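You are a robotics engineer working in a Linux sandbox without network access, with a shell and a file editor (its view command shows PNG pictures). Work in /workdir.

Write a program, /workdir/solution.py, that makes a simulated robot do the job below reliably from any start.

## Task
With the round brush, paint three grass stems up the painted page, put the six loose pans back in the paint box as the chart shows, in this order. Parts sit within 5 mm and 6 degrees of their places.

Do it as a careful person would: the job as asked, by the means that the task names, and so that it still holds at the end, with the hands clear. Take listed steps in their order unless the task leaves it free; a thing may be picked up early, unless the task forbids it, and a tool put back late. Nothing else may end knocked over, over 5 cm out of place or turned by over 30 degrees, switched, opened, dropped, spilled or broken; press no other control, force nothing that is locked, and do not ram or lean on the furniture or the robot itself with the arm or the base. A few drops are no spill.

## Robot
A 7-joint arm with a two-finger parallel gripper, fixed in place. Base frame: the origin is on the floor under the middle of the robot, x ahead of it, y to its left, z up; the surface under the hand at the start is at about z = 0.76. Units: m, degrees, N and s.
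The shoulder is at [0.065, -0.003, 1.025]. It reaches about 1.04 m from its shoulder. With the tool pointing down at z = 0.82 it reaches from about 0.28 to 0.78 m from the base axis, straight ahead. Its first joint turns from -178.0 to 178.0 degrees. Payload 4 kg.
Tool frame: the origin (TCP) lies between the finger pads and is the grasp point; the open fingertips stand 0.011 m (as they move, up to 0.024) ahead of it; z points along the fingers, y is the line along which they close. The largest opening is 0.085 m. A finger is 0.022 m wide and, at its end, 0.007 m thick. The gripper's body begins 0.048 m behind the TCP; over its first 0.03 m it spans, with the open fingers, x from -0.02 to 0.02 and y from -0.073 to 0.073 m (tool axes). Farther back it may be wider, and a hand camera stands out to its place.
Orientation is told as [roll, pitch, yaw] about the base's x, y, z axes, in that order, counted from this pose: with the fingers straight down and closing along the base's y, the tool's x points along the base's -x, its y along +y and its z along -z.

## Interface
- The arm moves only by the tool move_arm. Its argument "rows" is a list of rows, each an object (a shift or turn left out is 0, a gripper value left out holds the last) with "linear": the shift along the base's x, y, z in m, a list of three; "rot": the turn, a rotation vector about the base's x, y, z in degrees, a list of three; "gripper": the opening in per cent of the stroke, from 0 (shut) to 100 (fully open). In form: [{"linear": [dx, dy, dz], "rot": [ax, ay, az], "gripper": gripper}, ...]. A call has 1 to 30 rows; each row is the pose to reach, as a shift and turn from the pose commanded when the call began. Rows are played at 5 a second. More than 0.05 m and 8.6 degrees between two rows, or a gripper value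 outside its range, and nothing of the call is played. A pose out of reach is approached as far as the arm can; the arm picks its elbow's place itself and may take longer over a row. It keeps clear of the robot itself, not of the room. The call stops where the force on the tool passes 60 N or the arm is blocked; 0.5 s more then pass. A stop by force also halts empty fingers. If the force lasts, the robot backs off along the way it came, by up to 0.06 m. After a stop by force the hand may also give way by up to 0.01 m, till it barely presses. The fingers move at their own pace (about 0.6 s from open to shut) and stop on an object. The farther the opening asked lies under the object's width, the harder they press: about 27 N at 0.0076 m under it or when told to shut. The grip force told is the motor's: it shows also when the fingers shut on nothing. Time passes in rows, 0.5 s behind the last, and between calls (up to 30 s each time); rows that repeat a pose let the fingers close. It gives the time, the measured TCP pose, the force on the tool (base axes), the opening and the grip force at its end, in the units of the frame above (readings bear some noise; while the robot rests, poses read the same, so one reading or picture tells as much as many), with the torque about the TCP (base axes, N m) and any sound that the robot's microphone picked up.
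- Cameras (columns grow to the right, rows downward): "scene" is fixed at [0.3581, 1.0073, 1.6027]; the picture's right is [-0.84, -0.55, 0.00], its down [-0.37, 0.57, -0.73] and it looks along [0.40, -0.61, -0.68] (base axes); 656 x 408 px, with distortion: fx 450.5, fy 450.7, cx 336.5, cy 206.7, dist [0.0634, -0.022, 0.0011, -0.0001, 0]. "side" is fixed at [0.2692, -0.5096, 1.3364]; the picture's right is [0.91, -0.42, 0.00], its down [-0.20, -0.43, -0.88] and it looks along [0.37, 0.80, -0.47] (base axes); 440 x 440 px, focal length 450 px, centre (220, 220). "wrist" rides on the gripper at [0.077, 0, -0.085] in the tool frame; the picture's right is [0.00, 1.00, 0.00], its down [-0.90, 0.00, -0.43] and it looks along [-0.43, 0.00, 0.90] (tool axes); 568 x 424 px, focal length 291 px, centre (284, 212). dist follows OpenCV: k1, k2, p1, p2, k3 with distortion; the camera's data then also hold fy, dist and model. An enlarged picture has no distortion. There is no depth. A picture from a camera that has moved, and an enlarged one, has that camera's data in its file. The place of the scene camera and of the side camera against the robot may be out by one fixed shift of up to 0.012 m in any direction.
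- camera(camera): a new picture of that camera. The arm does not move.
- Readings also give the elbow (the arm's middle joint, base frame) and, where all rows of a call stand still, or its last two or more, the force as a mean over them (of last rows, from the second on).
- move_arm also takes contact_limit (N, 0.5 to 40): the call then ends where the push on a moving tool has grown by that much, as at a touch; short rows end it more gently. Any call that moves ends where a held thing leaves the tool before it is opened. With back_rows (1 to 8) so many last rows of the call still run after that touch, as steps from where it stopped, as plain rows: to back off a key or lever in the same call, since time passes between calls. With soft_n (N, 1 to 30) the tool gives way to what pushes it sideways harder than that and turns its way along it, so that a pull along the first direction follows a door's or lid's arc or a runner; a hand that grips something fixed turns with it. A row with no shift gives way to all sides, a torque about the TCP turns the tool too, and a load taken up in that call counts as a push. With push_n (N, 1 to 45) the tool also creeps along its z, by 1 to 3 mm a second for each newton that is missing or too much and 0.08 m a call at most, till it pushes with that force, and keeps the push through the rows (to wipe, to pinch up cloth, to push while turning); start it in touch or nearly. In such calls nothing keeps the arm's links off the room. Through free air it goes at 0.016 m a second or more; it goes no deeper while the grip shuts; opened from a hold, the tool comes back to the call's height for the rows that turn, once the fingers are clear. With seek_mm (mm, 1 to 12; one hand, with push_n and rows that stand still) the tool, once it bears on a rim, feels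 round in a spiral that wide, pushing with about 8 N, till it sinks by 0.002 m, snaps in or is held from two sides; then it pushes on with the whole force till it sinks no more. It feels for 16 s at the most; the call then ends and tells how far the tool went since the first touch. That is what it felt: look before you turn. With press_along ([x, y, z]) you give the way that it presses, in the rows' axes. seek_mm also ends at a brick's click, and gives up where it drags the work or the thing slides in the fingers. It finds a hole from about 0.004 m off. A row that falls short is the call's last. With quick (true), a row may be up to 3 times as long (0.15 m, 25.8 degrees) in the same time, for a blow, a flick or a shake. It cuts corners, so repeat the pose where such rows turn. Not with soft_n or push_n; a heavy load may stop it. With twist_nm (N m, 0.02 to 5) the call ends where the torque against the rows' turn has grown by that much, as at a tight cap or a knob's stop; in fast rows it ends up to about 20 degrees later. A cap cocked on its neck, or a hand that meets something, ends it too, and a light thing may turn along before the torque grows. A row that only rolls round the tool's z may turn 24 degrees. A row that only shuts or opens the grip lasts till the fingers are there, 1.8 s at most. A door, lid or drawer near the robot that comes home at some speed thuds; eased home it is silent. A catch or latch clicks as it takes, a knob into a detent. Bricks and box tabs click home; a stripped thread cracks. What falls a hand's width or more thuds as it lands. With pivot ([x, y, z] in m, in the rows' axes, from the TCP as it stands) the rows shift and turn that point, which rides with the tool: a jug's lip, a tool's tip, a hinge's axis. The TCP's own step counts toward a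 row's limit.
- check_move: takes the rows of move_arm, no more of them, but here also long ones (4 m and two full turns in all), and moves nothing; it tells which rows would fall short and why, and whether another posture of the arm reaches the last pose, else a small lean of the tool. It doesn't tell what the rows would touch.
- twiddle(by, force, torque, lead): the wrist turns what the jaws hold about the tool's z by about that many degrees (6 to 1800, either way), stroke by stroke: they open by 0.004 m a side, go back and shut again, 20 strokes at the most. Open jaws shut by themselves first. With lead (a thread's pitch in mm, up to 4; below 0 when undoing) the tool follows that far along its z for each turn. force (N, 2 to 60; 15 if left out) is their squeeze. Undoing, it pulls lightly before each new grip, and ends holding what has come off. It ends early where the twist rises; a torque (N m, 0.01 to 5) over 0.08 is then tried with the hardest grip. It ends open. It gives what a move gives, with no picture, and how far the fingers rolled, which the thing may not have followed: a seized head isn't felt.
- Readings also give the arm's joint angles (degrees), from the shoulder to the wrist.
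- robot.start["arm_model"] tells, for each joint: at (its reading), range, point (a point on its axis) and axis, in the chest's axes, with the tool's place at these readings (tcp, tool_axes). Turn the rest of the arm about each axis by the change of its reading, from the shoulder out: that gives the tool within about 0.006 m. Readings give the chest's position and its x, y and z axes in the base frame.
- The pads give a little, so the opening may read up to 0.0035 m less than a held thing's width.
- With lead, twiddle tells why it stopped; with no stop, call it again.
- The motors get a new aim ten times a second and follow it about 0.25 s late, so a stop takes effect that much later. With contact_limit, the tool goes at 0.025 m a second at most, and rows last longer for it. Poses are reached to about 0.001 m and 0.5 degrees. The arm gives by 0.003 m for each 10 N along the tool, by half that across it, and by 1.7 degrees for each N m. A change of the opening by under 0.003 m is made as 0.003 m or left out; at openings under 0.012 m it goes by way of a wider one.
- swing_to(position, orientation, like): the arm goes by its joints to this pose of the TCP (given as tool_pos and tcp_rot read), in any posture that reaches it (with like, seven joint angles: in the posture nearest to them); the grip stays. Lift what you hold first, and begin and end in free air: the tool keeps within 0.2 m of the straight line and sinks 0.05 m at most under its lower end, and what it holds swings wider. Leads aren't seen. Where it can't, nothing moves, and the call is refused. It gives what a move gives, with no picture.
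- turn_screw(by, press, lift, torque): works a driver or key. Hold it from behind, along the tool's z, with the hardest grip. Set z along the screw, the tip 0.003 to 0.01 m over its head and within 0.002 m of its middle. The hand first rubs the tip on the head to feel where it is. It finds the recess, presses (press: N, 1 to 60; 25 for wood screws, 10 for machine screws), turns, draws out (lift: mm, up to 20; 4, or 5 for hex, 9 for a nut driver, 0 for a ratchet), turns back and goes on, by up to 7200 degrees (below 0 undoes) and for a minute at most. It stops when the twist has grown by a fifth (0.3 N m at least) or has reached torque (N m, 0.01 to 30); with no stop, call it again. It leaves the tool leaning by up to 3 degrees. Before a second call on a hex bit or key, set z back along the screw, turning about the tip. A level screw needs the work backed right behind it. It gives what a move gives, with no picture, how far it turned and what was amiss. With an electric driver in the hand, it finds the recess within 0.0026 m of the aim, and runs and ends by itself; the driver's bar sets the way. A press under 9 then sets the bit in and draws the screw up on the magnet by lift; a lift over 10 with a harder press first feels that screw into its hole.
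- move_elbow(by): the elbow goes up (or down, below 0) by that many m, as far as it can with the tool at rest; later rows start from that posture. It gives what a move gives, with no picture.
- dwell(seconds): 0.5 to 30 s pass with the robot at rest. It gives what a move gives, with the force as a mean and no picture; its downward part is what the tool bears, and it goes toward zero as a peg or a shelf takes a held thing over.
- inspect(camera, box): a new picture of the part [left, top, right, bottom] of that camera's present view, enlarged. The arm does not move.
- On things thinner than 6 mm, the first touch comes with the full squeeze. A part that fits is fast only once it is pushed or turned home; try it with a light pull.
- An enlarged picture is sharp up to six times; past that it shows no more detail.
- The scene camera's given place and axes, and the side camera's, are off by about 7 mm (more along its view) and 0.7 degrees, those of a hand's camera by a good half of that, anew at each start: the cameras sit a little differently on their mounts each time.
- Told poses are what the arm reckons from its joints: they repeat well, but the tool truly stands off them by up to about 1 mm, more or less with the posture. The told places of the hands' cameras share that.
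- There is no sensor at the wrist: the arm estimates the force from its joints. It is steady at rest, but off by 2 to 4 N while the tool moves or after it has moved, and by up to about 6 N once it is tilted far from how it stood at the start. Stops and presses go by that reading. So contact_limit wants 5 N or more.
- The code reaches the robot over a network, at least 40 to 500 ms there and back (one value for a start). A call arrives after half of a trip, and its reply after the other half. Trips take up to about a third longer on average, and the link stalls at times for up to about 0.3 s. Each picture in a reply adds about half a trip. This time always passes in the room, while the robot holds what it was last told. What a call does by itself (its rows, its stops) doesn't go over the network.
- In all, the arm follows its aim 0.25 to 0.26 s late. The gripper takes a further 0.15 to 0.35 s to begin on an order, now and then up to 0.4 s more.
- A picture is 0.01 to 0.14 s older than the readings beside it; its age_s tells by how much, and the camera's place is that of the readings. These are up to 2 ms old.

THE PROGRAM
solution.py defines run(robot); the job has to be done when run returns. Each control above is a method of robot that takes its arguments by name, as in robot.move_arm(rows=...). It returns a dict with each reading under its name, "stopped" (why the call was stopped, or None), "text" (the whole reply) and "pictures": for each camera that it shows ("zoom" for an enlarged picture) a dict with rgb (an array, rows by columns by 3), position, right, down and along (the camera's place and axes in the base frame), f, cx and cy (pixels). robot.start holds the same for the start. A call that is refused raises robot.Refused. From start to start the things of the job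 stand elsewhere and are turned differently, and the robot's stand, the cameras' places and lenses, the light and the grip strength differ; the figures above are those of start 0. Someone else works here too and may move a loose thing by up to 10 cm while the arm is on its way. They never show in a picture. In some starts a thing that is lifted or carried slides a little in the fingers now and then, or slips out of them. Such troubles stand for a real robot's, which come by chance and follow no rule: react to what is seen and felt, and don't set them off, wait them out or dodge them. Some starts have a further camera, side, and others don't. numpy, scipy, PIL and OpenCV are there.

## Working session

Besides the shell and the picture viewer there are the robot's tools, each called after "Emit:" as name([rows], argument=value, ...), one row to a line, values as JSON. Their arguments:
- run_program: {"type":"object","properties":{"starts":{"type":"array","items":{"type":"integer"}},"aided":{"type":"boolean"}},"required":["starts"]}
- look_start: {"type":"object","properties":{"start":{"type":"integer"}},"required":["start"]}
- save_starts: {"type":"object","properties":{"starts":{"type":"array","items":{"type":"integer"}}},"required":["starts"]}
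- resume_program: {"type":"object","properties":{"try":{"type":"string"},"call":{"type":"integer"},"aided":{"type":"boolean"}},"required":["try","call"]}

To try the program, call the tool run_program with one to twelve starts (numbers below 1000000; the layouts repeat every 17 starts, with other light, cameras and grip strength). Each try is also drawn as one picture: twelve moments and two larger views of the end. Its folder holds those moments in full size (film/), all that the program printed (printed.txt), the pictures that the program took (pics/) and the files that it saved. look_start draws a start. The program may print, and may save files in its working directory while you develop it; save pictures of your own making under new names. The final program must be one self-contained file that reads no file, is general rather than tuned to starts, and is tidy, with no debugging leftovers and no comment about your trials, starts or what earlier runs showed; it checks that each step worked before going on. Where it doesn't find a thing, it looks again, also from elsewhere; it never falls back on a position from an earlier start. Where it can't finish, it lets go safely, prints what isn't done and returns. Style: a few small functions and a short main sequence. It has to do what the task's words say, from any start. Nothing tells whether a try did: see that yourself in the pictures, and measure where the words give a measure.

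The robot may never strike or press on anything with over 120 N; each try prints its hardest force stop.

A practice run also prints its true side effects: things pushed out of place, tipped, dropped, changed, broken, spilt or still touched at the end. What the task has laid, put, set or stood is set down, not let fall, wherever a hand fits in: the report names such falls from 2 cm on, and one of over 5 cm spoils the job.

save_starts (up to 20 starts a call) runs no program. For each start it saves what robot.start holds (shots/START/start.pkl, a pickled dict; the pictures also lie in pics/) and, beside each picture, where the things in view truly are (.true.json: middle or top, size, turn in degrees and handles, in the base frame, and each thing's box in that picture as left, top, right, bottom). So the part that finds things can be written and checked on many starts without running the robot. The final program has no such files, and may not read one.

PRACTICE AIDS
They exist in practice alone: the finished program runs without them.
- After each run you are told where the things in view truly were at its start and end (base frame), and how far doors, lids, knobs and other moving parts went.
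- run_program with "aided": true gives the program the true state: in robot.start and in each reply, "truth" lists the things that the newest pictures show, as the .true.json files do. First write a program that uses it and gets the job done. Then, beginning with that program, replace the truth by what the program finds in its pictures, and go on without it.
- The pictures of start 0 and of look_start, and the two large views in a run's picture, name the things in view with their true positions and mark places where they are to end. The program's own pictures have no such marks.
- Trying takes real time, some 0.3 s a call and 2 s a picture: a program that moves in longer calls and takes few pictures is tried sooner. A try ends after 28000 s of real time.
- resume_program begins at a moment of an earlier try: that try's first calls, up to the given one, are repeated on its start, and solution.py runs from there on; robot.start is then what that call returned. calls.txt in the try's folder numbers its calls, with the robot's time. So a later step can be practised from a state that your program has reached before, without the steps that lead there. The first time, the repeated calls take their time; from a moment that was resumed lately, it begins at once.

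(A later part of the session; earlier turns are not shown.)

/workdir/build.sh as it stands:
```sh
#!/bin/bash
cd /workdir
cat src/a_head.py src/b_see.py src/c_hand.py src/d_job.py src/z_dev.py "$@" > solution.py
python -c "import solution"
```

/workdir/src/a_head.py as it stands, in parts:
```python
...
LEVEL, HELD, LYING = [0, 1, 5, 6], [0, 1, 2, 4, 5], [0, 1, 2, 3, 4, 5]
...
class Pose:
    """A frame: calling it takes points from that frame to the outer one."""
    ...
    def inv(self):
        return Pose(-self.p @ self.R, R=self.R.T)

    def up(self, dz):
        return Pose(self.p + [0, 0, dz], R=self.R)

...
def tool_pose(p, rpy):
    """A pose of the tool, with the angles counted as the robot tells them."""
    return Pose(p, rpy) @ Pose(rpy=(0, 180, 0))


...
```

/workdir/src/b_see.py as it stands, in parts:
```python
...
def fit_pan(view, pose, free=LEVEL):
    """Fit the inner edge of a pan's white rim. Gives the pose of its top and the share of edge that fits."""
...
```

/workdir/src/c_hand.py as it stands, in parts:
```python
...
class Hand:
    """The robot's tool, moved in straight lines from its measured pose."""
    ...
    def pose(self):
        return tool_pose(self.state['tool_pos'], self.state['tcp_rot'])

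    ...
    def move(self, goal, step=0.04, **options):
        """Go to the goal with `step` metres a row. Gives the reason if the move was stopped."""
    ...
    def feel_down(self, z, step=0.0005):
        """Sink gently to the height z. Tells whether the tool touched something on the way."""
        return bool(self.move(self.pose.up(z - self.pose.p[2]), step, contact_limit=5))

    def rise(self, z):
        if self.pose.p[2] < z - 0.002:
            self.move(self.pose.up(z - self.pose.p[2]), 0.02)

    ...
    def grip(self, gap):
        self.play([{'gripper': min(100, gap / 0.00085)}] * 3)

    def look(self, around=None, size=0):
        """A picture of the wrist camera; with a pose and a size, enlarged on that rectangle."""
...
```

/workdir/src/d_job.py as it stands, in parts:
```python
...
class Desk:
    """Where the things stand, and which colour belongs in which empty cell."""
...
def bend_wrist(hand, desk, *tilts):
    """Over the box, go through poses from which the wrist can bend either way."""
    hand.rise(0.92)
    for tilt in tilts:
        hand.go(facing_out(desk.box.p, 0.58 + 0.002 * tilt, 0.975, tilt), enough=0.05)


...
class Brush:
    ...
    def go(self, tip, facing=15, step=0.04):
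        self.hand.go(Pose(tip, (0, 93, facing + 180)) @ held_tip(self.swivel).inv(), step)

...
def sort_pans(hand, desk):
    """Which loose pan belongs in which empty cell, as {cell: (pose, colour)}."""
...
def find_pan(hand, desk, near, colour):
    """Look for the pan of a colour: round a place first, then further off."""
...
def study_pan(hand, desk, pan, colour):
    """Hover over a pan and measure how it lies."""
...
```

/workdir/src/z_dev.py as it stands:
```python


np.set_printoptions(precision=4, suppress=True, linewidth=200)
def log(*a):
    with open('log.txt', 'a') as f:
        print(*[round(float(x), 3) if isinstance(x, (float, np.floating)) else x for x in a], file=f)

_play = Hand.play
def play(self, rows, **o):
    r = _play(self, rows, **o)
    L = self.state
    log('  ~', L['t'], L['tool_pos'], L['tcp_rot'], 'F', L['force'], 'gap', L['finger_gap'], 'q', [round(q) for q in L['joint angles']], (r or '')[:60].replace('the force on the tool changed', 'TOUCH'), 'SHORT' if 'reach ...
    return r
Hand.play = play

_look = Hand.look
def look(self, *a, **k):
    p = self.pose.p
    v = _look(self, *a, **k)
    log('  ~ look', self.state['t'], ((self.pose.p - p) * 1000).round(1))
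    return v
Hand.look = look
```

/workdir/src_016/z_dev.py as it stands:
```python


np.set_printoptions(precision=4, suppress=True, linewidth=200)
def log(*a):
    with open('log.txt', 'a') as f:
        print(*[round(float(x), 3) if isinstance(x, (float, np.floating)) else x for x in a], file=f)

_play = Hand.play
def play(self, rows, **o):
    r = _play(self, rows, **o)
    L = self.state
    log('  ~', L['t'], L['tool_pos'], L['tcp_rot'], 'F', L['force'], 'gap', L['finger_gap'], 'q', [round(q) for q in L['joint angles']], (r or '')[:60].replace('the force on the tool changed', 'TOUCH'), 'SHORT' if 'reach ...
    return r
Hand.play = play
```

```bash
cd /workdir && cat dev_data.py dev_drop.py dev_pans.py; cat off.py; ls runs/022_start11 | head; grep -v '~' runs/022_start11/log.txt | head -100
```

```text
import pickle
NAMES = {(5,1):'olive green',(6,1):'lemon yellow',(2,2):'sky blue',(3,2):'mint green',(1,0):'orange',(2,0):'scarlet'}
def run(robot):
    hand = Hand(robot); desk = Desk(hand)
    bend_wrist(hand, desk, 20)
    pans = sort_pans(hand, desk)
    rng = np.random.default_rng(int(abs(desk.box.p[0] * 1e6)))
    data = []
    def true(name):
        for t in hand.state['truth'] if isinstance(hand.state['truth'], list) else hand.state['truth']['things']:
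            if t['name'] == name + ' paint pan': return t
    for cell in sorted(pans, key=lambda cell: (-desk.filled[:cell[0], cell[1]].sum(), cell[1], cell[0])):
        pan, colour = pans[cell]; place = cell_pose(desk.box, cell)
        log('cell', *cell)
        try:
            try:
                pan = study_pan(hand, desk, pan, colour)
            except Trouble:
                pan = study_pan(hand, desk, find_pan(hand, desk, pan.p, colour), colour)
            for k in range(3):
                grip = take_pan(hand, pan)
                edge = -(7.5 - cell[0]) * PITCH[0] - 0.015
                x = [rng.uniform(min(edge, -0.066), -0.03), rng.uniform(-0.065, -0.025), rng.uniform(-0.018, -0.002)][k]
                y = 0 if x > -0.065 else rng.uniform(-0.03, 0.03)
                hand.go(place @ Pose([x, y, 0.023], (0, 8 * (x > -0.02) * rng.random(), 0 if x > -0.065 else rng.uniform(-25, 25))) @ grip, 0.03, 0.03)
                hand.grip(0.06); hand.rise(0.86); hand.grip(0.085)
                near = level(hand.pose.p + [rng.uniform(0, 0.02), 0, 0], z=PAN_TOPS)
                hand.view_from(near.p, 0.22, 10, desk.box.yaw + 180)
                v1 = hand.look(near, [0.16, 0.16]); t = true(NAMES[cell])
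                log('truth', t)
                if t is None: raise Trouble('no truth')
                a = np.array(t.get('axis', [0, 1, 0]))
                yaw = (np.degrees(np.arctan2(a[1], a[0])) + 90 + 90) % 180 - 90
                pan = level(np.array(t['centre']) + [0, 0, 0.005], yaw)
                hand.go((level(pan.p, pan.yaw, PAN_TOPS + 0.006) @ PAN_GRIP).up(0.04)); hand.grip(0.056)
                v2 = hand.look(level(pan.p, pan.yaw, PAN_TOPS + 0.006), [0.06, 0.08])
                pan, share = fit_pan(v2, pan, LYING)
                log('fit', pan.p, pan.yaw, pan.tilt, share)
                data.append(dict(cell=cell, colour=colour, near=near.p, box=(desk.box.p, desk.box.yaw), filled=desk.filled.copy(), colours=desk.colours.copy(), truth=t,
                                 views=[dict(p=v.camera.p, R=v.camera.R, f=v.f, centre=v.centre, gap=v.gap, rgb=v.rgb.astype(np.float16)) for v in (v1, v2)]))
                pickle.dump(data, open('data.pkl', 'wb'))
                if on_floor(pan): break
            if on_floor(pan):
                if place.inv()(pan.p)[0] < -0.002:
                    slide_pan(hand, pan, place)
            else:
                seat_pan(hand, desk, cell, take_pan(hand, pan))
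            pan = study_pan(hand, desk, place, colour)
            log('END', place.inv()(pan.p) * 1000, pan.yaw - place.yaw)
            desk.filled[cell] = True; desk.colours[cell] = colour
        except Trouble as t:
            log('TROUBLE', t); hand.rise(0.88); hand.grip(0.085)
    hand.rise(0.95)

def paint_stems(hand, desk):
    return []

_seat = seat_pan
dropped = set()
def seat_pan(hand, desk, cell, grip):
    if cell in dropped:
        return _seat(hand, desk, cell, grip)
    dropped.add(cell)
    rng = np.random.default_rng(int(abs(hand.pose.p[0] * 1e4) + len(dropped)))
    place = cell_pose(desk.box, cell)
    x = rng.choice([-0.003, -0.012, rng.uniform(-0.065, -0.015), rng.uniform(-0.1, -0.03)])
    y = 0 if x > -0.065 else rng.uniform(-0.02, 0.02)
    hand.go(place @ Pose([-0.065, 0, 0.023]) @ grip, 0.03)
    hand.go(place @ Pose([x, y, 0.023], (0, 12 * (x > -0.02) * rng.random(), 0 if x > -0.065 else rng.uniform(-25, 25))) @ grip, 0.03, 0.03)
    hand.grip(0.06)
    log('DROP', x, y)
    raise Trouble('dropped')

def paint_stems(hand, desk):
    return []
import json, re, cv2, numpy as np, glob
from solution import *
def mount_of(run):
    for l in open(f'runs/{run}/log.txt' if glob.glob(f'runs/{run}/log.txt') else f'runs/{run}/printed.txt'):
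        if l.startswith('mount'):
            x = np.array([float(v) for v in re.findall(r'-?\d+\.?\d*', l.split(']')[0])]); return Pose(x[:3]/1000, x[3:6])
def pic(run, n):
    f = glob.glob(f'runs/{run}/pics/{n:03d}_[zw]*.png')[0]
    p = json.load(open(f[:-3]+'json')); p['rgb'] = cv2.imread(f)[:, :, ::-1].copy(); return p
def view(run, n, gap=0.085, mount=None):
    return View(pic(run, n), mount or mount_of(run), gap)
def px(v, P): return v.centre + v.f*v.rays(np.asarray(P))
def draw(v, poses, size=HOLLOW, col=(255,0,255)):
    im = np.ascontiguousarray(np.clip(v.rgb*230,0,255).astype(np.uint8)[:,:,::-1])
    for p in poses:
        c = px(v, p(np.array([[1,1,0],[1,-1,0],[-1,-1,0],[-1,1,0]])*np.append(size/2,0)))-0.5
        cv2.polylines(im, [np.round(c*16).astype(np.int32)], True, col, 1, cv2.LINE_AA, 4)
    return im
def profile(v, pose):
    """position of edges on each side, mm from the middle"""
    out=[]
    for n in ([1,0,0],[-1,0,0],[0,1,0],[0,-1,0]):
        n=np.array(n); t=abs(n[[1,0,2]]); half=(HOLLOW/2)@abs(n[:2]); oth=(HOLLOW/2)@t[:2]
        d=np.arange(half-0.003,half+0.003,0.00002)
        pts=pose(np.linspace(-.7,.7,20)[:,None,None]*oth*t+d[None,:,None]*n)
        pr=np.median(paleness(v.colours(pts)),0); s=gaussian_filter1d(pr,8,order=1)
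        out.append((round(d[s.argmax()]*1000,2), round(d[s.argmin()]*1000,2)))
    return out
def truth0(s, name):
    for cam in ('scene','side','wrist'):
        for f in glob.glob(f'shots/{s%17}/pics/000_{cam}.true.json'):
            for t in json.load(open(f))['things']:
                if t['name']==name: return t
def page_truth(s):
    t=truth0(s,'painted page'); a=-np.array(t['axis']); a=a*np.sign(a[0]); return level(t['centre'], np.degrees(np.arctan2(a[1],a[0])), PAPER)
calls.txt
data.pkl
film
film.png
log.txt
pics
printed.txt
solution.py
paint box 0 [0.7475 0.2312 0.773 ] -6.0 0.818
mount [-0.57  1.34  1.94 -0.16  0.21  0.13 -5.97 -1.38  0.41] 74 [0.1667 0.8686 0.    ]
floor [0.05 0.06 0.08 0.09 0.1  0.1  0.31 0.37 0.37] [(3, 2), (2, 2), (5, 1), (6, 1), (1, 0), (2, 0), (7, 3), (2, 3), (6, 3)]
box [0.7414 0.2305 0.773 ] -5.589 green [0.7842 0.2489 0.773 ]
painted page 0 [0.7545 0.512  0.769 ] 2.0 0.758
water jar 0 [0.948 0.071 0.806] 0.0 0.877
jar [0.951 0.068 0.806] 0.905
chart 0.974
page [0.7526 0.5099 0.769 ] 2.0 0.878
[[129.   8.  65.  21. 161.  52.]
 [151.  21.  86.   7. 141.  72.]
 [ 18. 148.  80. 165.  55. 103.]
 [ 20. 115.  46. 131.  89.  70.]
 [ 76.  58.  13.  74. 146.  31.]
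 [ 90.  44.  27.  60. 160.  18.]]
cell 5 1
pan [0.5585 0.2606 0.77  ] 107.53 0.0 0.893 4.857
take [ 0.1951 -0.2882  0.1147]
truth {'name': 'olive green paint pan', 'centre': [0.658, 0.262, 0.779], 'size': [0.044, 0.027, 0.01], 'yaw': -96.0, 'tilt': 0, 'foot_top_z': [0.774, 0.784]}
fit [0.659  0.2637 0.7837] -6.137 2.9 0.929
take [-0.3829 -0.2999 -0.1854]
truth {'name': 'olive green paint pan', 'centre': [0.674, 0.259, 0.774], 'size': [0.044, 0.027, 0.01], 'yaw': -95.0, 'tilt': 25, 'foot_top_z': [0.763, 0.784]}
fit [0.6762 0.261  0.7766] -5.288 1.789 0.5
take [-0.0462 -0.6244  0.4541]
truth {'name': 'olive green paint pan', 'centre': [0.699, 0.256, 0.774], 'size': [0.044, 0.027, 0.01], 'yaw': -83.0, 'tilt': 15, 'foot_top_z': [0.763, 0.785]}
fit [0.7003 0.2573 0.7794] 6.288 16.753 0.964
take [ 1.1484 -0.4472 -0.3735]
TROUBLE a pan could not be picked up
cell 6 1
pan [0.5506 0.0583 0.77  ] 104.722 0.0 0.964 3.665
take [-0.2126  0.5097 -0.3735]
truth {'name': 'lemon yellow paint pan', 'centre': [0.645, 0.261, 0.782], 'size': [0.044, 0.027, 0.01], 'yaw': -95.0, 'tilt': 16, 'foot_top_z': [0.774, 0.791]}
fit [0.6476 0.263  0.7873] -5.659 17.396 0.964
take [-0.3558 -0.5695  0.1679]
truth {'name': 'lemon yellow paint pan', 'centre': [0.643, 0.263, 0.783], 'size': [0.044, 0.027, 0.01], 'yaw': -95.0, 'tilt': 19, 'foot_top_z': [0.774, 0.792]}
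fit [0.6456 0.2655 0.7878] -5.762 18.941 0.964
take [-0.3143 -0.1522  0.0574]
TROUBLE a pan could not be picked up
cell 2 2
pan [0.5517 0.4208 0.77  ] 93.605 0.0 1.0 4.313
take [ 0.1049 -0.0744 -0.0296]
truth {'name': 'sky blue paint pan', 'centre': [0.645, 0.207, 0.781], 'size': [0.044, 0.027, 0.01], 'yaw': -108.0, 'tilt': 22, 'foot_top_z': [0.769, 0.794]}
fit [0.6474 0.2087 0.786 ] -21.399 22.184 1.0
take [ 1.0069 -0.1858 -2.3505]
TROUBLE a pan could not be picked up
cell 3 2
pan [0.5679 0.1968 0.77  ] 90.114 0.0 0.964 7.336
take [-0.4439 -0.1695  0.1801]
truth {'name': 'mint green paint pan', 'centre': [0.677, 0.219, 0.773], 'size': [0.044, 0.027, 0.01], 'yaw': -80.0, 'tilt': 90, 'foot_top_z': [0.76, 0.787]}
fit [0.6761 0.2203 0.7797] 4.622 31.332 0.062
take [-0.4954 -0.7344  0.4827]
truth {'name': 'mint green paint pan', 'centre': [0.68, 0.21, 0.765], 'size': [0.044, 0.027, 0.01], 'yaw': -71.0, 'tilt': 0, 'foot_top_z': [0.76, 0.77]}
fit [0.6812 0.2118 0.77  ] 18.735 0.515 0.964
take [0.2648 0.443  0.4285]
truth {'name': 'mint green paint pan', 'centre': [0.745, 0.207, 0.789], 'size': [0.044, 0.027, 0.01], 'yaw': -95.0, 'tilt': 0, 'foot_top_z': [0.784, 0.795]}
fit [0.7456 0.2089 0.7941] -5.623 0.803 1.0
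take [-0.8204  0.5828  1.3836]
     0 -1 [-24.8  -3.1] 3.2 0.05
     1 1 [-2.4 44.1] 1.3 0.29
     1 -1 [  0.7 -46.8] -13.6 0.04
held [0.81 2.13 0.57] [0.  1.1 0.1] 0.929
TROUBLE a place is out of reach
cell 1 0
pan [0.5648 0.1377 0.77  ] 99.361 0.0 0.857 11.55
take [-0.2408 -0.1513  0.37  ]
truth {'name': 'orange paint pan', 'centre': [0.654, 0.291, 0.765], 'size': [0.044, 0.027, 0.01], 'yaw': -102.0, 'tilt': 0, 'foot_top_z': [0.76, 0.77]}
fit [0.6554 0.2931 0.7702] -11.511 0.604 0.893
pan [0.8195 0.2928 0.7729] -0.012 21.428 0.282 21.107
TROUBLE a pan is no longer where it was
cell 2 0
pan [0.5577 0.3377 0.77  ] 95.607 0.0 1.0 4.15
take [ 0.7547 -0.04    0.2329]
truth {'name': 'scarlet paint pan', 'centre': [0.69, 0.295, 0.765], 'size': [0.044, 0.027, 0.01], 'yaw': -107.0, 'tilt': 0, 'foot_top_z': [0.76, 0.77]}
fit [0.6904 0.2971 0.77  ] -16.89 0.663 1.0
pan [0.7879 0.2919 0.7683] 2.927 6.825 0.0 142.688
TROUBLE a pan is no longer where it was
```

View /workdir/runs/022_start11/film.png

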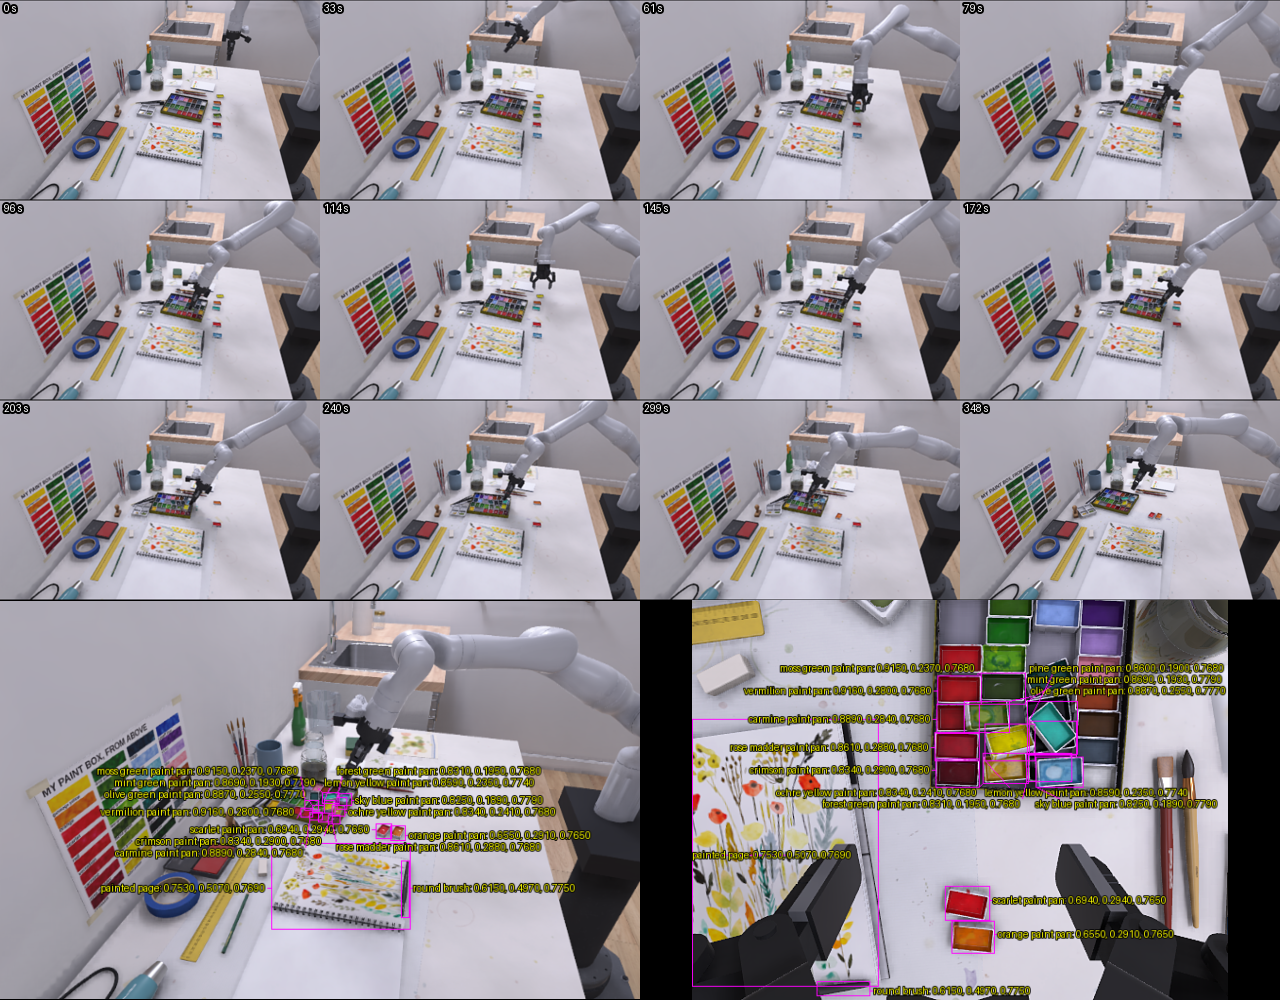

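```bash
cd /workdir && for s in 14 5 2; do echo == $s; grep -v '~' runs/022_start$s/log.txt | tail -n +16 | sed -e "s/'size': \[0.044, 0.027, 0.01\], //" -e "s/truth {'name'://" | cut -c1-150 | head -50; done
```

```text
== 14
cell 5 1
pan [0.5143 0.302  0.77  ] 88.097 0.0 0.857 4.096
take [-0.3444 -0.8046  0.436 ]
 'olive green paint pan', 'centre': [0.563, 0.281, 0.765], 'yaw': -96.0, 'tilt': 0, 'foot_top_z': [0.76, 0.77]}
fit [0.5647 0.2802 0.7705] -6.33 2.457 0.929
pan [0.6467 0.3034 0.743 ] -3.966 30.582 0.02 177.656
TROUBLE a pan is no longer where it was
cell 6 1
pan [0.5098 0.1007 0.77  ] 70.026 0.0 0.964 2.41
take [ 0.1559 -0.1527  0.0989]
 'lemon yellow paint pan', 'centre': [0.565, 0.316, 0.772], 'yaw': -92.0, 'tilt': 17, 'foot_top_z': [0.76, 0.783]}
fit [0.5673 0.3174 0.7764] -3.016 17.53 0.964
take [0.0889 0.2256 0.1045]
 'lemon yellow paint pan', 'centre': [0.565, 0.321, 0.771], 'yaw': -101.0, 'tilt': 15, 'foot_top_z': [0.76, 0.782]}
fit [0.5663 0.3219 0.7754] -11.351 14.435 0.964
take [0.2356 0.3048 0.3035]
 'lemon yellow paint pan', 'centre': [0.619, 0.306, 0.779], 'yaw': -95.0, 'tilt': 0, 'foot_top_z': [0.774, 0.784]}
fit [0.6212 0.3057 0.7839] -5.41 1.257 0.893
take [ 0.2528 -0.2761  0.3214]
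     0 -1 [-25.8   2.5] -6.4 0.25
     1 1 [-0.6 46.9] -2.1 0.06
     1 -1 [ -0.3 -41. ] -1.5 0.11
held [ 0.27 -1.07 -1.75] [-0.2  0.5 -0.4] 0.929
dip True [0.6967 0.4772 3.7936]
held [-0.23 -0.78 -1.75] [-0.2  0.6 -0.3] 0.929
dip True [ 0.2835 -0.0955  3.7843]
held [-0.35 -0.38 -2.23] [-0.2  0.4 -0.3] 0.929
dip True [0.545  0.3215 3.4557]
held [-0.12 -0.54 -1.81] [-0.2  0.9 -0.3] 0.893
dip True [0.2409 0.5259 3.4875]
held [-0.19 -0.64 -1.69] [-0.2  0.5 -0.2] 0.893
dip True [0.676  0.8311 3.647 ]
held [-0.26 -0.49 -2.1 ] [-0.2  0.7 -0.2] 0.893
dip False [0.4896 0.0111 3.0463]
TROUBLE a pan does not go into its cell
cell 2 2
pan [0.5194 0.4606 0.77  ] 84.321 0.0 1.0 5.512
take [-0.9977 -0.7653  0.3878]
 'sky blue paint pan', 'centre': [0.637, 0.24, 0.779], 'yaw': -100.0, 'tilt': 0, 'foot_top_z': [0.774, 0.784]}
fit [0.639  0.2393 0.7843] -10.05 0.592 1.0
take [ 0.1552  0.4686 -0.1496]
 'sky blue paint pan', 'centre': [0.672, 0.257, 0.779], 'yaw': -96.0, 'tilt': 0, 'foot_top_z': [0.774, 0.784]}
fit [0.6741 0.2561 0.7843] -6.031 0.952 1.0
take [-0.1417 -0.071  -0.129 ]
 'sky blue paint pan', 'centre': [0.716, 0.257, 0.768], 'yaw': -94.0, 'tilt': 0, 'foot_top_z': [0.763, 0.774]}
fit [0.7182 0.2565 0.7737] -4.548 0.395 1.0
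pan [0.734  0.2515 0.7737] -5.33 0.704 1.0 6.808
END [3.5862 0.6555 0.6713] 0.221
cell 3 2
pan [0.5233 0.2475 0.77  ] 78.414 0.0 1.0 5.98
== 5
cell 5 1
pan [0.5617 0.2484 0.77  ] 67.773 0.0 0.929 3.641
take [-0.3763  1.0206  0.6388]
 'olive green paint pan', 'centre': [0.612, 0.244, 0.765], 'yaw': -93.0, 'tilt': 0, 'foot_top_z': [0.76, 0.77]}
fit [0.6127 0.2424 0.7705] -3.029 3.979 0.964
pan [0.7038 0.2537 0.7796] -1.105 42.907 0.084 170.348
TROUBLE a pan is no longer where it was
cell 6 1
pan [0.5696 0.0652 0.77  ] 81.448 0.0 0.964 1.549
take [-0.6125  0.2409  0.7591]
 'lemon yellow paint pan', 'centre': [0.614, 0.261, 0.776], 'yaw': -89.0, 'tilt': 0, 'foot_top_z': [0.77, 0.781]}
fit [0.614  0.2595 0.7803] 1.115 1.288 0.929
take [ 0.4215  0.039  -0.1313]
 'lemon yellow paint pan', 'centre': [0.63, 0.262, 0.772], 'yaw': -93.0, 'tilt': 34, 'foot_top_z': [0.76, 0.785]}
fit [0.6324 0.2612 0.7778] 0.81 14.212 0.536
take [ 0.6707 -0.0089 -0.0291]
TROUBLE a pan could not be picked up
cell 2 2
pan [0.5781 0.4354 0.77  ] 91.325 0.0 1.0 4.885
take [0.2696 0.4159 0.3605]
 'sky blue paint pan', 'centre': [0.666, 0.192, 0.779], 'yaw': -116.0, 'tilt': 0, 'foot_top_z': [0.774, 0.784]}
fit [0.6657 0.1906 0.7839] -26.074 0.931 1.0
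take [ 0.1714 -0.5857  0.113 ]
 'sky blue paint pan', 'centre': [0.722, 0.208, 0.779], 'yaw': -95.0, 'tilt': 0, 'foot_top_z': [0.774, 0.784]}
fit [0.7218 0.2068 0.7839] -5.341 0.884 1.0
take [-0.5466  0.2388  0.694 ]
 'sky blue paint pan', 'centre': [0.768, 0.204, 0.768], 'yaw': -97.0, 'tilt': 0, 'foot_top_z': [0.763, 0.774]}
fit [0.7677 0.2028 0.7735] -7.096 1.127 1.0
pan [0.7819 0.2016 0.779 ] -2.333 28.877 0.112 8.235
TROUBLE a pan is no longer where it was
cell 3 2
pan [0.5812 0.1973 0.77  ] 89.129 0.0 1.0 6.428
take [ 0.2707 -0.4662  0.1453]
 'mint green paint pan', 'centre': [0.614, 0.203, 0.771], 'yaw': -104.0, 'tilt': 165, 'foot_top_z': [0.76, 0.782]}
fit [0.6074 0.2055 0.7394] 0.919 22.239 0.122
TROUBLE a place is out of reach
cell 1 0
pan [0.5549 0.1302 0.77  ] 106.397 0.0 0.893 9.952
take [-0.7604  0.6301  0.4836]
TROUBLE a pan could not be picked up
cell 2 0
pan [0.5531 0.3632 0.77  ] 68.165 0.0 1.0 5.565
take [ 0.2503  0.1799 -0.4022]
 'scarlet paint pan', 'centre': [0.635, 0.291, 0.781], 'yaw': -101.0, 'tilt': 20, 'foot_top_z': [0.77, 0.791]}
fit [0.6341 0.2902 0.7846] -12.014 20.008 1.0
take [-1.161  -0.3684  1.0831]
 'scarlet paint pan', 'centre': [0.743, 0.296, 0.779], 'yaw': -95.0, 'tilt': 0, 'foot_top_z': [0.774, 0.784]}
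fit [0.7429 0.2942 0.7835] -5.023 0.372 1.0
take [ 0.8378 -0.4121 -0.1745]
 'scarlet paint pan', 'centre': [0.774, 0.292, 0.779], 'yaw': -96.0, 'tilt': 0, 'foot_top_z': [0.774, 0.784]}
== 2
cell 5 1
pan [0.4587 0.2578 0.77  ] 105.239 0.0 0.893 5.291
take [ 0.3893 -0.1071 -0.4539]
 'olive green paint pan', 'centre': [0.561, 0.259, 0.779], 'yaw': -95.0, 'tilt': 4, 'foot_top_z': [0.773, 0.785]}
fit [0.561  0.2583 0.7837] -5.348 5.631 0.964
take [0.2331 0.2729 0.2964]
 'olive green paint pan', 'centre': [0.551, 0.26, 0.779], 'yaw': -94.0, 'tilt': 0, 'foot_top_z': [0.774, 0.784]}
fit [0.5508 0.2597 0.7837] -3.775 2.55 0.929
take [-0.1956  0.3839  0.0625]
 'olive green paint pan', 'centre': [0.588, 0.255, 0.768], 'yaw': -95.0, 'tilt': 0, 'foot_top_z': [0.763, 0.774]}
fit [0.5875 0.2542 0.7732] -4.957 3.466 0.964
pan [0.6048 0.2511 0.7835] -9.735 20.285 0.25 2.595
TROUBLE a pan is no longer where it was
cell 6 1
pan [0.4729 0.0527 0.77  ] 88.56 0.0 0.964 2.358
take [ 0.0666  0.5485 -0.1529]
 'lemon yellow paint pan', 'centre': [0.515, 0.265, 0.765], 'yaw': -97.0, 'tilt': 0, 'foot_top_z': [0.76, 0.77]}
fit [0.5148 0.2643 0.7702] -6.896 0.894 0.964
pan [0.579  0.2574 0.7991] 1.513 54.455 0.07 16.358
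TROUBLE a pan is no longer where it was
cell 2 2
pan [0.457  0.4139 0.77  ] 66.7 0.0 1.0 5.329
take [ 0.3751 -0.7546 -0.4597]
 'sky blue paint pan', 'centre': [0.637, 0.208, 0.779], 'yaw': -95.0, 'tilt': 0, 'foot_top_z': [0.774, 0.784]}
fit [0.6364 0.2072 0.7838] -4.579 0.959 1.0
take [-0.2651 -0.4876  0.2667]
 'sky blue paint pan', 'centre': [0.668, 0.202, 0.773], 'yaw': -95.0, 'tilt': 23, 'foot_top_z': [0.763, 0.783]}
fit [0.669  0.2013 0.777 ] -5.114 1.096 0.5
take [-0.2436  0.349   0.2676]
 'sky blue paint pan', 'centre': [0.669, 0.202, 0.768], 'yaw': -92.0, 'tilt': 0, 'foot_top_z': [0.763, 0.774]}
fit [0.6682 0.2011 0.7736] -1.647 1.326 1.0
pan [0.6765 0.2008 0.7734] -1.077 1.102 1.0 2.436
END [-2.0574 -1.0588  0.4272] 4.206
cell 3 2
pan [0.4519 0.1924 0.77  ] 71.999 0.0 0.964 7.209
take [ 0.4422 -0.4033 -0.3247]
TROUBLE stopped in row 10: the held thing left the tool; the commanded pose is now the measured one
cell 1 0
pan [0.4802 0.1324 0.77  ] 93.459 0.0 0.893 12.311
take [ 0.2231 -0.0078  0.0182]
 'orange paint pan', 'centre': [0.627, 0.3, 0.782], 'yaw': -76.0, 'tilt': 13, 'foot_top_z': [0.771, 0.793]}
fit [0.6257 0.2981 0.7859] 12.8 12.777 0.929
take [ 0.4621 -0.0643  0.3776]
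 'orange paint pan', 'centre': [0.684, 0.291, 0.779], 'yaw': -96.0, 'tilt': 0, 'foot_top_z': [0.774, 0.784]}
fit [0.684  0.2899 0.7838] -5.349 0.96 0.857
take [-0.0071 -0.8418 -0.4709]
 'orange paint pan', 'centre': [0.702, 0.292, 0.782], 'yaw': -96.0, 'tilt': 10, 'foot_top_z': [0.774, 0.791]}
fit [0.7013 0.2905 0.7868] -5.747 9.199 0.857
take [ 0.8467 -0.3161 -1.7124]
     0 1 [23.5 -2.1] -5.8 0.0
```

```bash
cd /workdir && for d in runs/*/; do f=$d/log.txt; [ -f $f ] || f=$d/printed.txt; n=$(grep -c '^take' $f); l=$(grep -c 'left the tool' $f); [ $n -gt 0 ] && echo -n "$(basename $d):$n/$l "; done; echo; grep -n -B3 -A2 'left the tool' runs/022_start2/log.txt runs/019_start17/log.txt | cut -c1-230; echo; awk '/fit \[0.5875/{f=1} f{print; n++} n>12{exit}' runs/022_start2/log.txt | cut -c1-200
```

```text
021_start11:9/0 021_start14:22/0 021_start16:15/0 022_start11:15/1 022_start14:18/0 022_start2:16/2 022_start5:13/1 
runs/022_start2/log.txt-202-take [ 0.4422 -0.4033 -0.3247]
runs/022_start2/log.txt-203-  ~ 244.9 [0.4513, 0.1918, 0.7909] [-0.2, 21.8, -108.0] F [1.8, 0.2, 2.4] gap 0.043 q [-12, 42, -35, 121, 19, 12, 40]   
runs/022_start2/log.txt-204-  ~ 246.0 [0.4509, 0.1908, 0.8171] [-0.2, 21.7, -108.0] F [2.7, 0.5, 0.4] gap 0.043 q [-15, 38, -39, 120, 18, 17, 41]   
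runs/022_start2/log.txt:205:  ~ 248.6 [0.5931, 0.2097, 0.817] [-0.3, 22.2, 176.3] F [1.6, -0.3, 0.5] gap 0.035 q [41, 41, 22, 102, -9, 20, -23] stopped in row 10: the held thing left the tool; the command  
runs/022_start2/log.txt:206:TROUBLE stopped in row 10: the held thing left the tool; the commanded pose is now the measured one
runs/022_start2/log.txt-207-  ~ 250.1 [0.5925, 0.21, 0.8803] [-0.3, 22.2, 176.4] F [2.5, 0.1, 1.7] gap 0.035 q [43, 35, 24, 99, -7, 29, -24]   
runs/022_start2/log.txt-208-  ~ 252.3 [0.5928, 0.21, 0.8801] [-0.3, 22.2, 176.4] F [2.5, 0.0, 1.8] gap 0.085 q [43, 35, 24, 99, -7, 29, -24]   
--
runs/019_start17/log.txt-289-     0 1 [27.2  1.5] -5.0 0.89
runs/019_start17/log.txt-290-     1 1 [-0.1 44.5] -5.0 1.0
runs/019_start17/log.txt-291-     1 -1 [  0.2 -44.6] -5.1 0.93
runs/019_start17/log.txt:292:  ~ 414.6 [0.6995, 0.2061, 0.8115] [0.1, 19.9, 175.0] F [-0.9, 1.3, 0.6] gap 0.033 q [39, 54, 33, 77, -28, 38, -7] stopped in row 2: the held thing left the tool; the commande  
runs/019_start17/log.txt:293:TROUBLE stopped in row 2: the held thing left the tool; the commanded pose is now the measured one
runs/019_start17/log.txt-294-  ~ 415.4 [0.6993, 0.2063, 0.8187] [0.1, 20.0, 175.0] F [-0.1, 0.4, -0.4] gap 0.035 q [39, 53, 33, 77, -28, 39, -8]   
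runs/019_start17/log.txt-295-  ~ 416.6 [0.6991, 0.2065, 0.86] [0.1, 20.0, 175.0] F [0.2, 0.2, 0.0] gap 0.035 q [40, 50, 35, 75, -26, 44, -9]   

fit [0.5875 0.2542 0.7732] -4.957 3.466 0.964
  ~ 110.4 [0.5865, 0.2549, 0.8382] [-0.2, 21.9, -180.0] F [2.5, -0.5, 1.0] gap 0.02 q [30, 39, -2, 97, 28, 28, -54]   
  ~ 111.9 [0.5901, 0.2542, 0.8041] [0.2, 22.0, 174.8] F [-0.5, -0.9, 0.8] gap 0.02 q [34, 43, 3, 96, 28, 26, -61]   
  ~ 115.6 [0.59, 0.2538, 0.7964] [0.2, 22.0, 174.8] F [1.1, 0.0, 1.3] gap 0.02 q [34, 44, 3, 96, 28, 24, -62]   
  ~ 118.5 [0.6102, 0.2539, 0.7966] [0.2, 22.0, 174.8] F [-0.1, -0.7, 0.3] gap 0.02 q [32, 46, 2, 93, 27, 26, -59]   
  ~ 119.6 [0.6101, 0.2539, 0.8304] [0.2, 22.0, 174.8] F [2.8, -0.5, 0.6] gap 0.02 q [31, 42, 0, 92, 26, 31, -57]   
  ~ 120.7 [0.6009, 0.2538, 0.8328] [-0.5, 22.0, 174.4] F [2.5, -0.6, 0.2] gap 0.02 q [32, 41, 0, 94, 26, 30, -58]   
  ~ 122.4 [0.601, 0.2538, 0.833] [-0.5, 22.0, 174.4] F [2.5, -0.5, 0.4] gap 0.056 q [32, 41, 0, 94, 26, 30, -58]   
  ~ look 122.4 [0. 0. 0.]
pan [0.6048 0.2511 0.7835] -9.735 20.285 0.25 2.595
TROUBLE a pan is no longer where it was
  ~ 124.1 [0.6009, 0.2533, 0.8801] [-0.6, 22.0, 174.4] F [3.0, 0.9, 1.1] gap 0.056 q [30, 37, -2, 91, 24, 36, -54]   
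  ~ 125.8 [0.6011, 0.2534, 0.8801] [-0.6, 22.0, 174.4] F [2.9, 0.7, 1.3] gap 0.085 q [30, 37, -2, 91, 24, 36, -54]   
```

```bash
cd /workdir && for d in runs/*/; do f=$d/log.txt; [ -f $f ] || f=$d/printed.txt; n=$(grep -c '^held' $f); l=$(grep -c 'left the tool' $f); c=$(grep -c '^cell' $f); [ $n -gt 0 ] && echo -n "$(basename $d):$c/$l "; done; echo; grep -B2 'left the tool' runs/022_start{11,5}/log.txt | cut -c1-200 | head -12; grep -B3 'left the tool' runs/022_start2/log.txt | tail -5| cut -c1-200; ls runs/022_start2/pics | grep png | head -30 | tr '\n' ' '
```

```text
014_start0:2/0 016_start0:3/1 016_start1:3/0 016_start10:6/0 016_start11:6/0 016_start3:6/0 016_start4:3/0 016_start5:2/0 016_start6:3/0 016_start8:3/0 016_start9:3/0 019_start12:6/0 019_start13:6/0 019_start14:6/0 019_start15:6/0 019_start16:6/0 019_start17:5/2 020_start13:6/0 020_start14:6/0 020_start16:6/0 021_start11:6/0 021_start14:6/0 021_start16:6/0 022_start11:6/1 022_start14:6/0 022_start2:6/2 022_start5:6/1 
runs/022_start11/log.txt-  ~ 151.5 [0.6509, 0.2668, 0.8072] [4.5, 3.4, 176.2] F [-0.4, 0.8, -1.1] gap 0.056 q [18, 60, -22, 56, 27, 68, -44]   
runs/022_start11/log.txt-take [-0.3143 -0.1522  0.0574]
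runs/022_start11/log.txt:  ~ 153.4 [0.6511, 0.2665, 0.8072] [4.4, 3.5, 176.2] F [2.2, -1.0, -2.4] gap 0.036 q [18, 60, -22, 56, 27, 68, -44] stopped in row 3: the held thing left the tool; the command
--
runs/022_start5/log.txt-  ~ 251.9 [0.5557, 0.1291, 0.816] [-0.2, 21.9, -73.7] F [1.5, 0.4, -0.2] gap 0.041 q [-32, 71, -75, 86, 49, 66, 63]   
runs/022_start5/log.txt-TROUBLE a pan could not be picked up
runs/022_start5/log.txt:  ~ 252.5 [0.5557, 0.1292, 0.8205] [-0.1, 21.9, -73.7] F [0.8, 0.1, -0.9] gap 0.036 q [-32, 70, -75, 86, 49, 66, 63] stopped in row 1: the held thing left the tool; the command
take [ 0.4422 -0.4033 -0.3247]
  ~ 244.9 [0.4513, 0.1918, 0.7909] [-0.2, 21.8, -108.0] F [1.8, 0.2, 2.4] gap 0.043 q [-12, 42, -35, 121, 19, 12, 40]   
  ~ 246.0 [0.4509, 0.1908, 0.8171] [-0.2, 21.7, -108.0] F [2.7, 0.5, 0.4] gap 0.043 q [-15, 38, -39, 120, 18, 17, 41]   
  ~ 248.6 [0.5931, 0.2097, 0.817] [-0.3, 22.2, 176.3] F [1.6, -0.3, 0.5] gap 0.035 q [41, 41, 22, 102, -9, 20, -23] stopped in row 10: the held thing left the tool; the command  
TROUBLE stopped in row 10: the held thing left the tool; the commanded pose is now the measured one
000_scene.png 000_side.png 000_wrist.png 005_wrist.png 007_zoom.png 010_zoom.png 012_zoom.png 015_wrist.png 017_wrist.png 020_wrist.png 024_wrist.png 028_zoom.png 040_zoom.png 044_zoom.png 056_zoom.png 059_zoom.png 072_zoom.png 075_zoom.png 085_zoom.png 091_zoom.png 103_zoom.png 107_zoom.png 116_zoom.png 122_zoom.png 134_zoom.png 137_zoom.png 148_zoom.png 151_zoom.png 163_zoom.png 166_zoom.png 
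```

```bash
cd /workdir && f=runs/016_start0/log.txt; [ -f $f ] || f=runs/016_start0/printed.txt; grep -B6 'left the tool' $f | cut -c1-200 | head -12; echo; grep -B8 -A1 '252.5 \[0.5557' runs/022_start5/log.txt | cut -c1-200; echo; grep -h '^held' runs/019*/log.txt runs/020*/log.txt | awk '{print}' | sed 's/[][]//g' | awk '{if ($2>1.2||$2<-1.2||$3>1.5||$3<-1.5||$4>1.2||$4<-1.2||$6>3||$6<-3) print}' | head -40
```

```text
  ~ 43.6 [0.621, 0.4564, 0.8559] [0.3, -20.2, 91.4] F [1.3, -2.6, 0.5] gap 0.0852 q [34, 60, 8, 47, -27, 66, -110]  
brush again [0.6217 0.4567 0.775 ] 92.0 0.886
  ~ 46.0 [0.6208, 0.4563, 0.8555] [0.3, -20.3, 91.5] F [1.2, -4.5, 1.1] gap 0.0304 q [34, 60, 7, 47, -27, 65, -110]  
  ~ 47.0 [0.6217, 0.4653, 0.8103] [-0.2, -20.0, 92.1] F [-1.1, -3.5, 0.3] gap 0.0304 q [35, 63, 7, 48, -27, 61, -109]  
  ~ 48.7 [0.6217, 0.4652, 0.8053] [-0.2, -20.0, 92.1] F [-1.5, -2.2, 1.1] gap 0.0304 q [35, 64, 7, 48, -27, 61, -108] stopped in row 5: the force on the tool changed by as much as was asked; the comma
  ~ 50.4 [0.6216, 0.4654, 0.806] [-0.2, -20.0, 92.2] F [1.7, -2.9, 4.4] gap 0.0 q [35, 64, 7, 48, -27, 61, -108]  
  ~ 51.4 [0.6215, 0.4652, 0.8436] [-0.2, -19.9, 92.1] F [0.6, -2.7, -2.5] gap 0.0 q [35, 61, 8, 46, -26, 65, -110] stopped in row 3: the held thing left the tool; the commanded pose is now the measure

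  ~ look 245.9 [0. 0. 0.]
pan [0.5549 0.1302 0.77  ] 106.397 0.0 0.893 9.952
  ~ 247.2 [0.5559, 0.1295, 0.7985] [-0.3, 22.0, -73.7] F [2.3, -0.7, 0.5] gap 0.056 q [-31, 72, -73, 87, 50, 64, 64]   
  ~ 248.8 [0.5559, 0.1289, 0.7896] [-0.2, 21.9, -73.7] F [0.6, 1.3, 0.3] gap 0.056 q [-32, 73, -73, 87, 51, 64, 63]   
take [-0.7604  0.6301  0.4836]
  ~ 250.9 [0.5559, 0.1288, 0.7898] [-0.2, 21.9, -73.7] F [0.4, 1.4, 0.4] gap 0.044 q [-32, 73, -73, 87, 51, 64, 63]   
  ~ 251.9 [0.5557, 0.1291, 0.816] [-0.2, 21.9, -73.7] F [1.5, 0.4, -0.2] gap 0.041 q [-32, 71, -75, 86, 49, 66, 63]   
TROUBLE a pan could not be picked up
  ~ 252.5 [0.5557, 0.1292, 0.8205] [-0.1, 21.9, -73.7] F [0.8, 0.1, -0.9] gap 0.036 q [-32, 70, -75, 86, 49, 66, 63] stopped in row 1: the held thing left the tool; the commande  
  ~ 254.3 [0.5557, 0.1292, 0.8204] [-0.2, 21.9, -73.7] F [0.9, 0.2, -0.9] gap 0.085 q [-32, 70, -75, 86, 49, 66, 63]   

held  1.75 -0.6  -0.17 -0.2  0.5 -0.3 0.821
held  1.55  0.07 -0.53 -0.2  0.6 -0.3 0.786
held 1.43 0.29 0.44 -0.1  1.3 -0.2 1.0
held  0.61 -0.07 -1.34 -0.   1.2 -0.1 0.821
held -0.02  0.18 -1.29 -0.   1.4 -0.1 0.821
held  1.35  0.1  -1.03 0.1 1.7 0.2 0.929
held  1.08 -0.06 -1.3  0.1 1.5 0.2 0.857
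held -1.59  0.45 -0.47 -0.2  0.5  0.  1.0
held -1.51  0.08 -0.38 -0.2  0.6  0.  1.0
held -1.43  0.14 -0.31 -0.2  0.6 -0.  1.0
held -1.57  0.14 -0.34 -0.2  0.6 -0.1 1.0
held -1.64  0.02 -0.41 -0.2  0.6 -0.  1.0
held -1.87  0.03 -0.28 -0.2  0.6 -0.  1.0
held -4.37  1.79 -9.24 -0.1 17.1  0.9 0.393
held -1.46  0.32 -1.25 -0.1  0.6  0.1 1.0
held -1.48  0.18 -0.94 -0.1  0.8  0.2 1.0
held -2.    0.23 -0.52 0.1 0.9 0.  0.964
held -1.79  0.54 -0.55  0.1  1.  -0.1 1.0
held -1.3   0.21 -0.15 -0.1  1.1 -0.1 0.964
held -1.54  0.2  -0.1  -0.1  1.  -0.1 0.964
held -1.31  0.29 -0.42 -0.1  1.   0.  0.964
held -1.37  0.37 -0.41 -0.1  0.7 -0.  0.929
held -1.41  0.29 -0.34 -0.1  0.8 -0.1 0.929
held -1.49  0.14 -0.32 -0.1  0.8 -0.  0.964
held -1.62  0.46 -0.4  -0.1  1.  -0.1 0.929
held -1.37  0.27 -0.41 -0.1  1.1 -0.1 0.929
held -1.12 -0.09 -1.31 -0.2  1.  -0.2 0.929
held -0.79  0.19 -1.48 -0.2  1.1 -0.2 1.0
held -0.54  0.37 -1.43 -0.2  1.3 -0.1 0.929
held -0.68  0.54 -1.25 -0.2  1.  -0.2 0.964
held -0.73  0.22 -1.36 -0.2  1.  -0.1 1.0
held -0.78  0.18 -1.48 -0.2  1.3 -0.2 0.964
held -0.76  0.35 -1.25 -0.2  1.2 -0.2 1.0
held -0.72  0.34 -1.31 -0.2  1.2 -0.1 0.929
held -1.3   0.35 -0.86 -0.1  0.6 -0.2 0.964
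held -1.31  0.43 -0.78 -0.1  0.7 -0.2 0.964
held -1.76  1.01 -0.93 -0.3  1.  -0.1 0.964
held -1.18  0.3  -1.29 -0.3  0.9 -0.2 0.964
held -1.31  0.27 -0.98 -0.3  0.9 -0.1 1.0
held -1.44  0.41 -1.24 -0.3  1.2 -0.2 0.964
```

```bash
cd /workdir && python - <<'E'
import cv2, glob, numpy as np
fs = sorted(glob.glob('runs/022_start2/pics/*_zoom.png'))
sel=[f for f in fs if 70<int(f.split('/')[-1][:3])<92]
ims=[cv2.resize(cv2.imread(f),(480,358)) for f in sel[:4]]
cv2.imwrite('m.png', np.vstack([np.hstack(ims[:2]),np.hstack(ims[2:])])); print(sel)
E
```

```text
['runs/022_start2/pics/072_zoom.png', 'runs/022_start2/pics/075_zoom.png', 'runs/022_start2/pics/085_zoom.png', 'runs/022_start2/pics/091_zoom.png']
```

View /workdir/m.png

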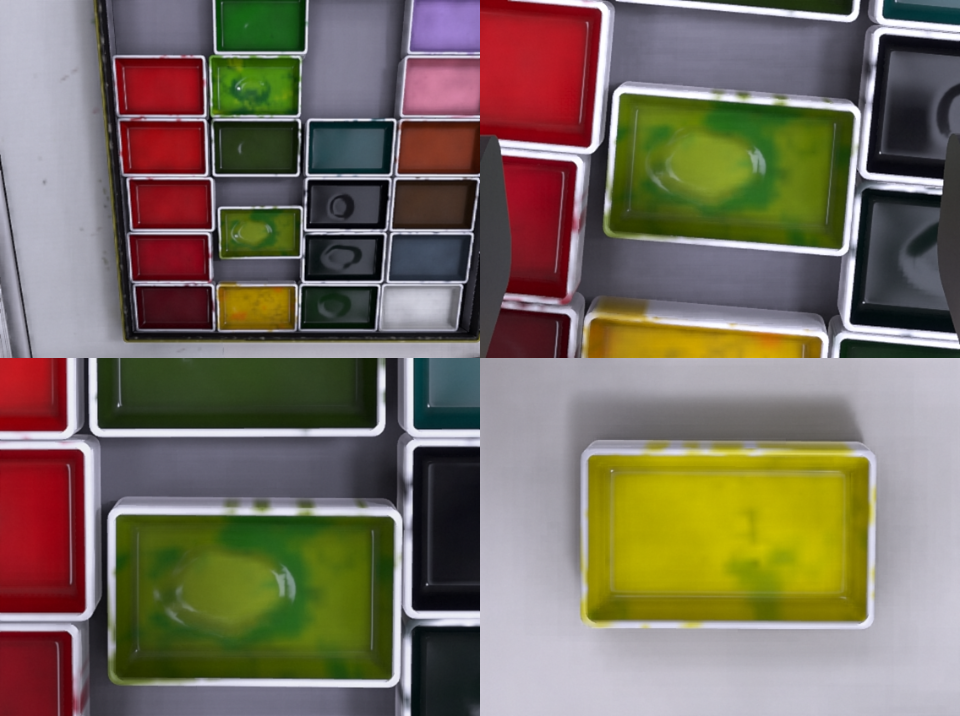

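```bash
cd /workdir && cat > dev_inner.py <<'E'

def run(robot):
    hand = Hand(robot); desk = Desk(hand)
    bend_wrist(hand, desk, 20)
    pans = sort_pans(hand, desk)
    for k, (cell, (pan, colour)) in enumerate(list(pans.items())[:4]):
        depth, want = [(0.003, 0.032), (0.003, 0.036), (0.002, 0.032), (0.0035, 0.030)][k]
        try:
            pan = study_pan(hand, desk, pan, colour)
        except Trouble:
            pan = study_pan(hand, desk, find_pan(hand, desk, pan.p, colour), colour)
        G = tool_pose([-0.003, 0, -depth], (0, 22, 180)) @ Pose([0.011, 0, -0.0232])
        hand.grip(0.02)
        hand.go((pan @ G).up(0.008), 0.02)
        t = hand.feel_down((pan @ G).p[2], 0.001)
        log('inner', t, ((pan @ G).inv() @ hand.pose).p * 1000, hand.gap)
        hand.grip(want)
        log('opened', hand.gap, hand.state['grip_force'], hand.state['text'][:300])
        g = pan.inv() @ hand.pose
        hand.rise(hand.pose.p[2] + 0.015)
        log('lifted', hand.gap, hand.state['grip_force'])
        for j in range(2):
            guess = hand.pose @ g.inv()
            seen, share = fit_pan(hand.look(guess, [0.045, 0.06]), guess, LYING)
            log('seen', guess.inv()(seen.p) * 1000, seen.tilt, share, [t['centre'] for t in hand.state['truth'] if 'pan' in t['name'] and np.linalg.norm(np.array(t['centre']) - guess.p) < 0.025])
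            hand.move(Pose(hand.pose.p + [-0.06 * (1 - 2 * j), 0, 0], R=hand.pose.R))
        hand.feel_down((pan @ G).p[2], 0.001)
        hand.grip(0.02)
        hand.rise(0.85)
E
./build.sh dev_inner.py
```

```text
(no output)
```

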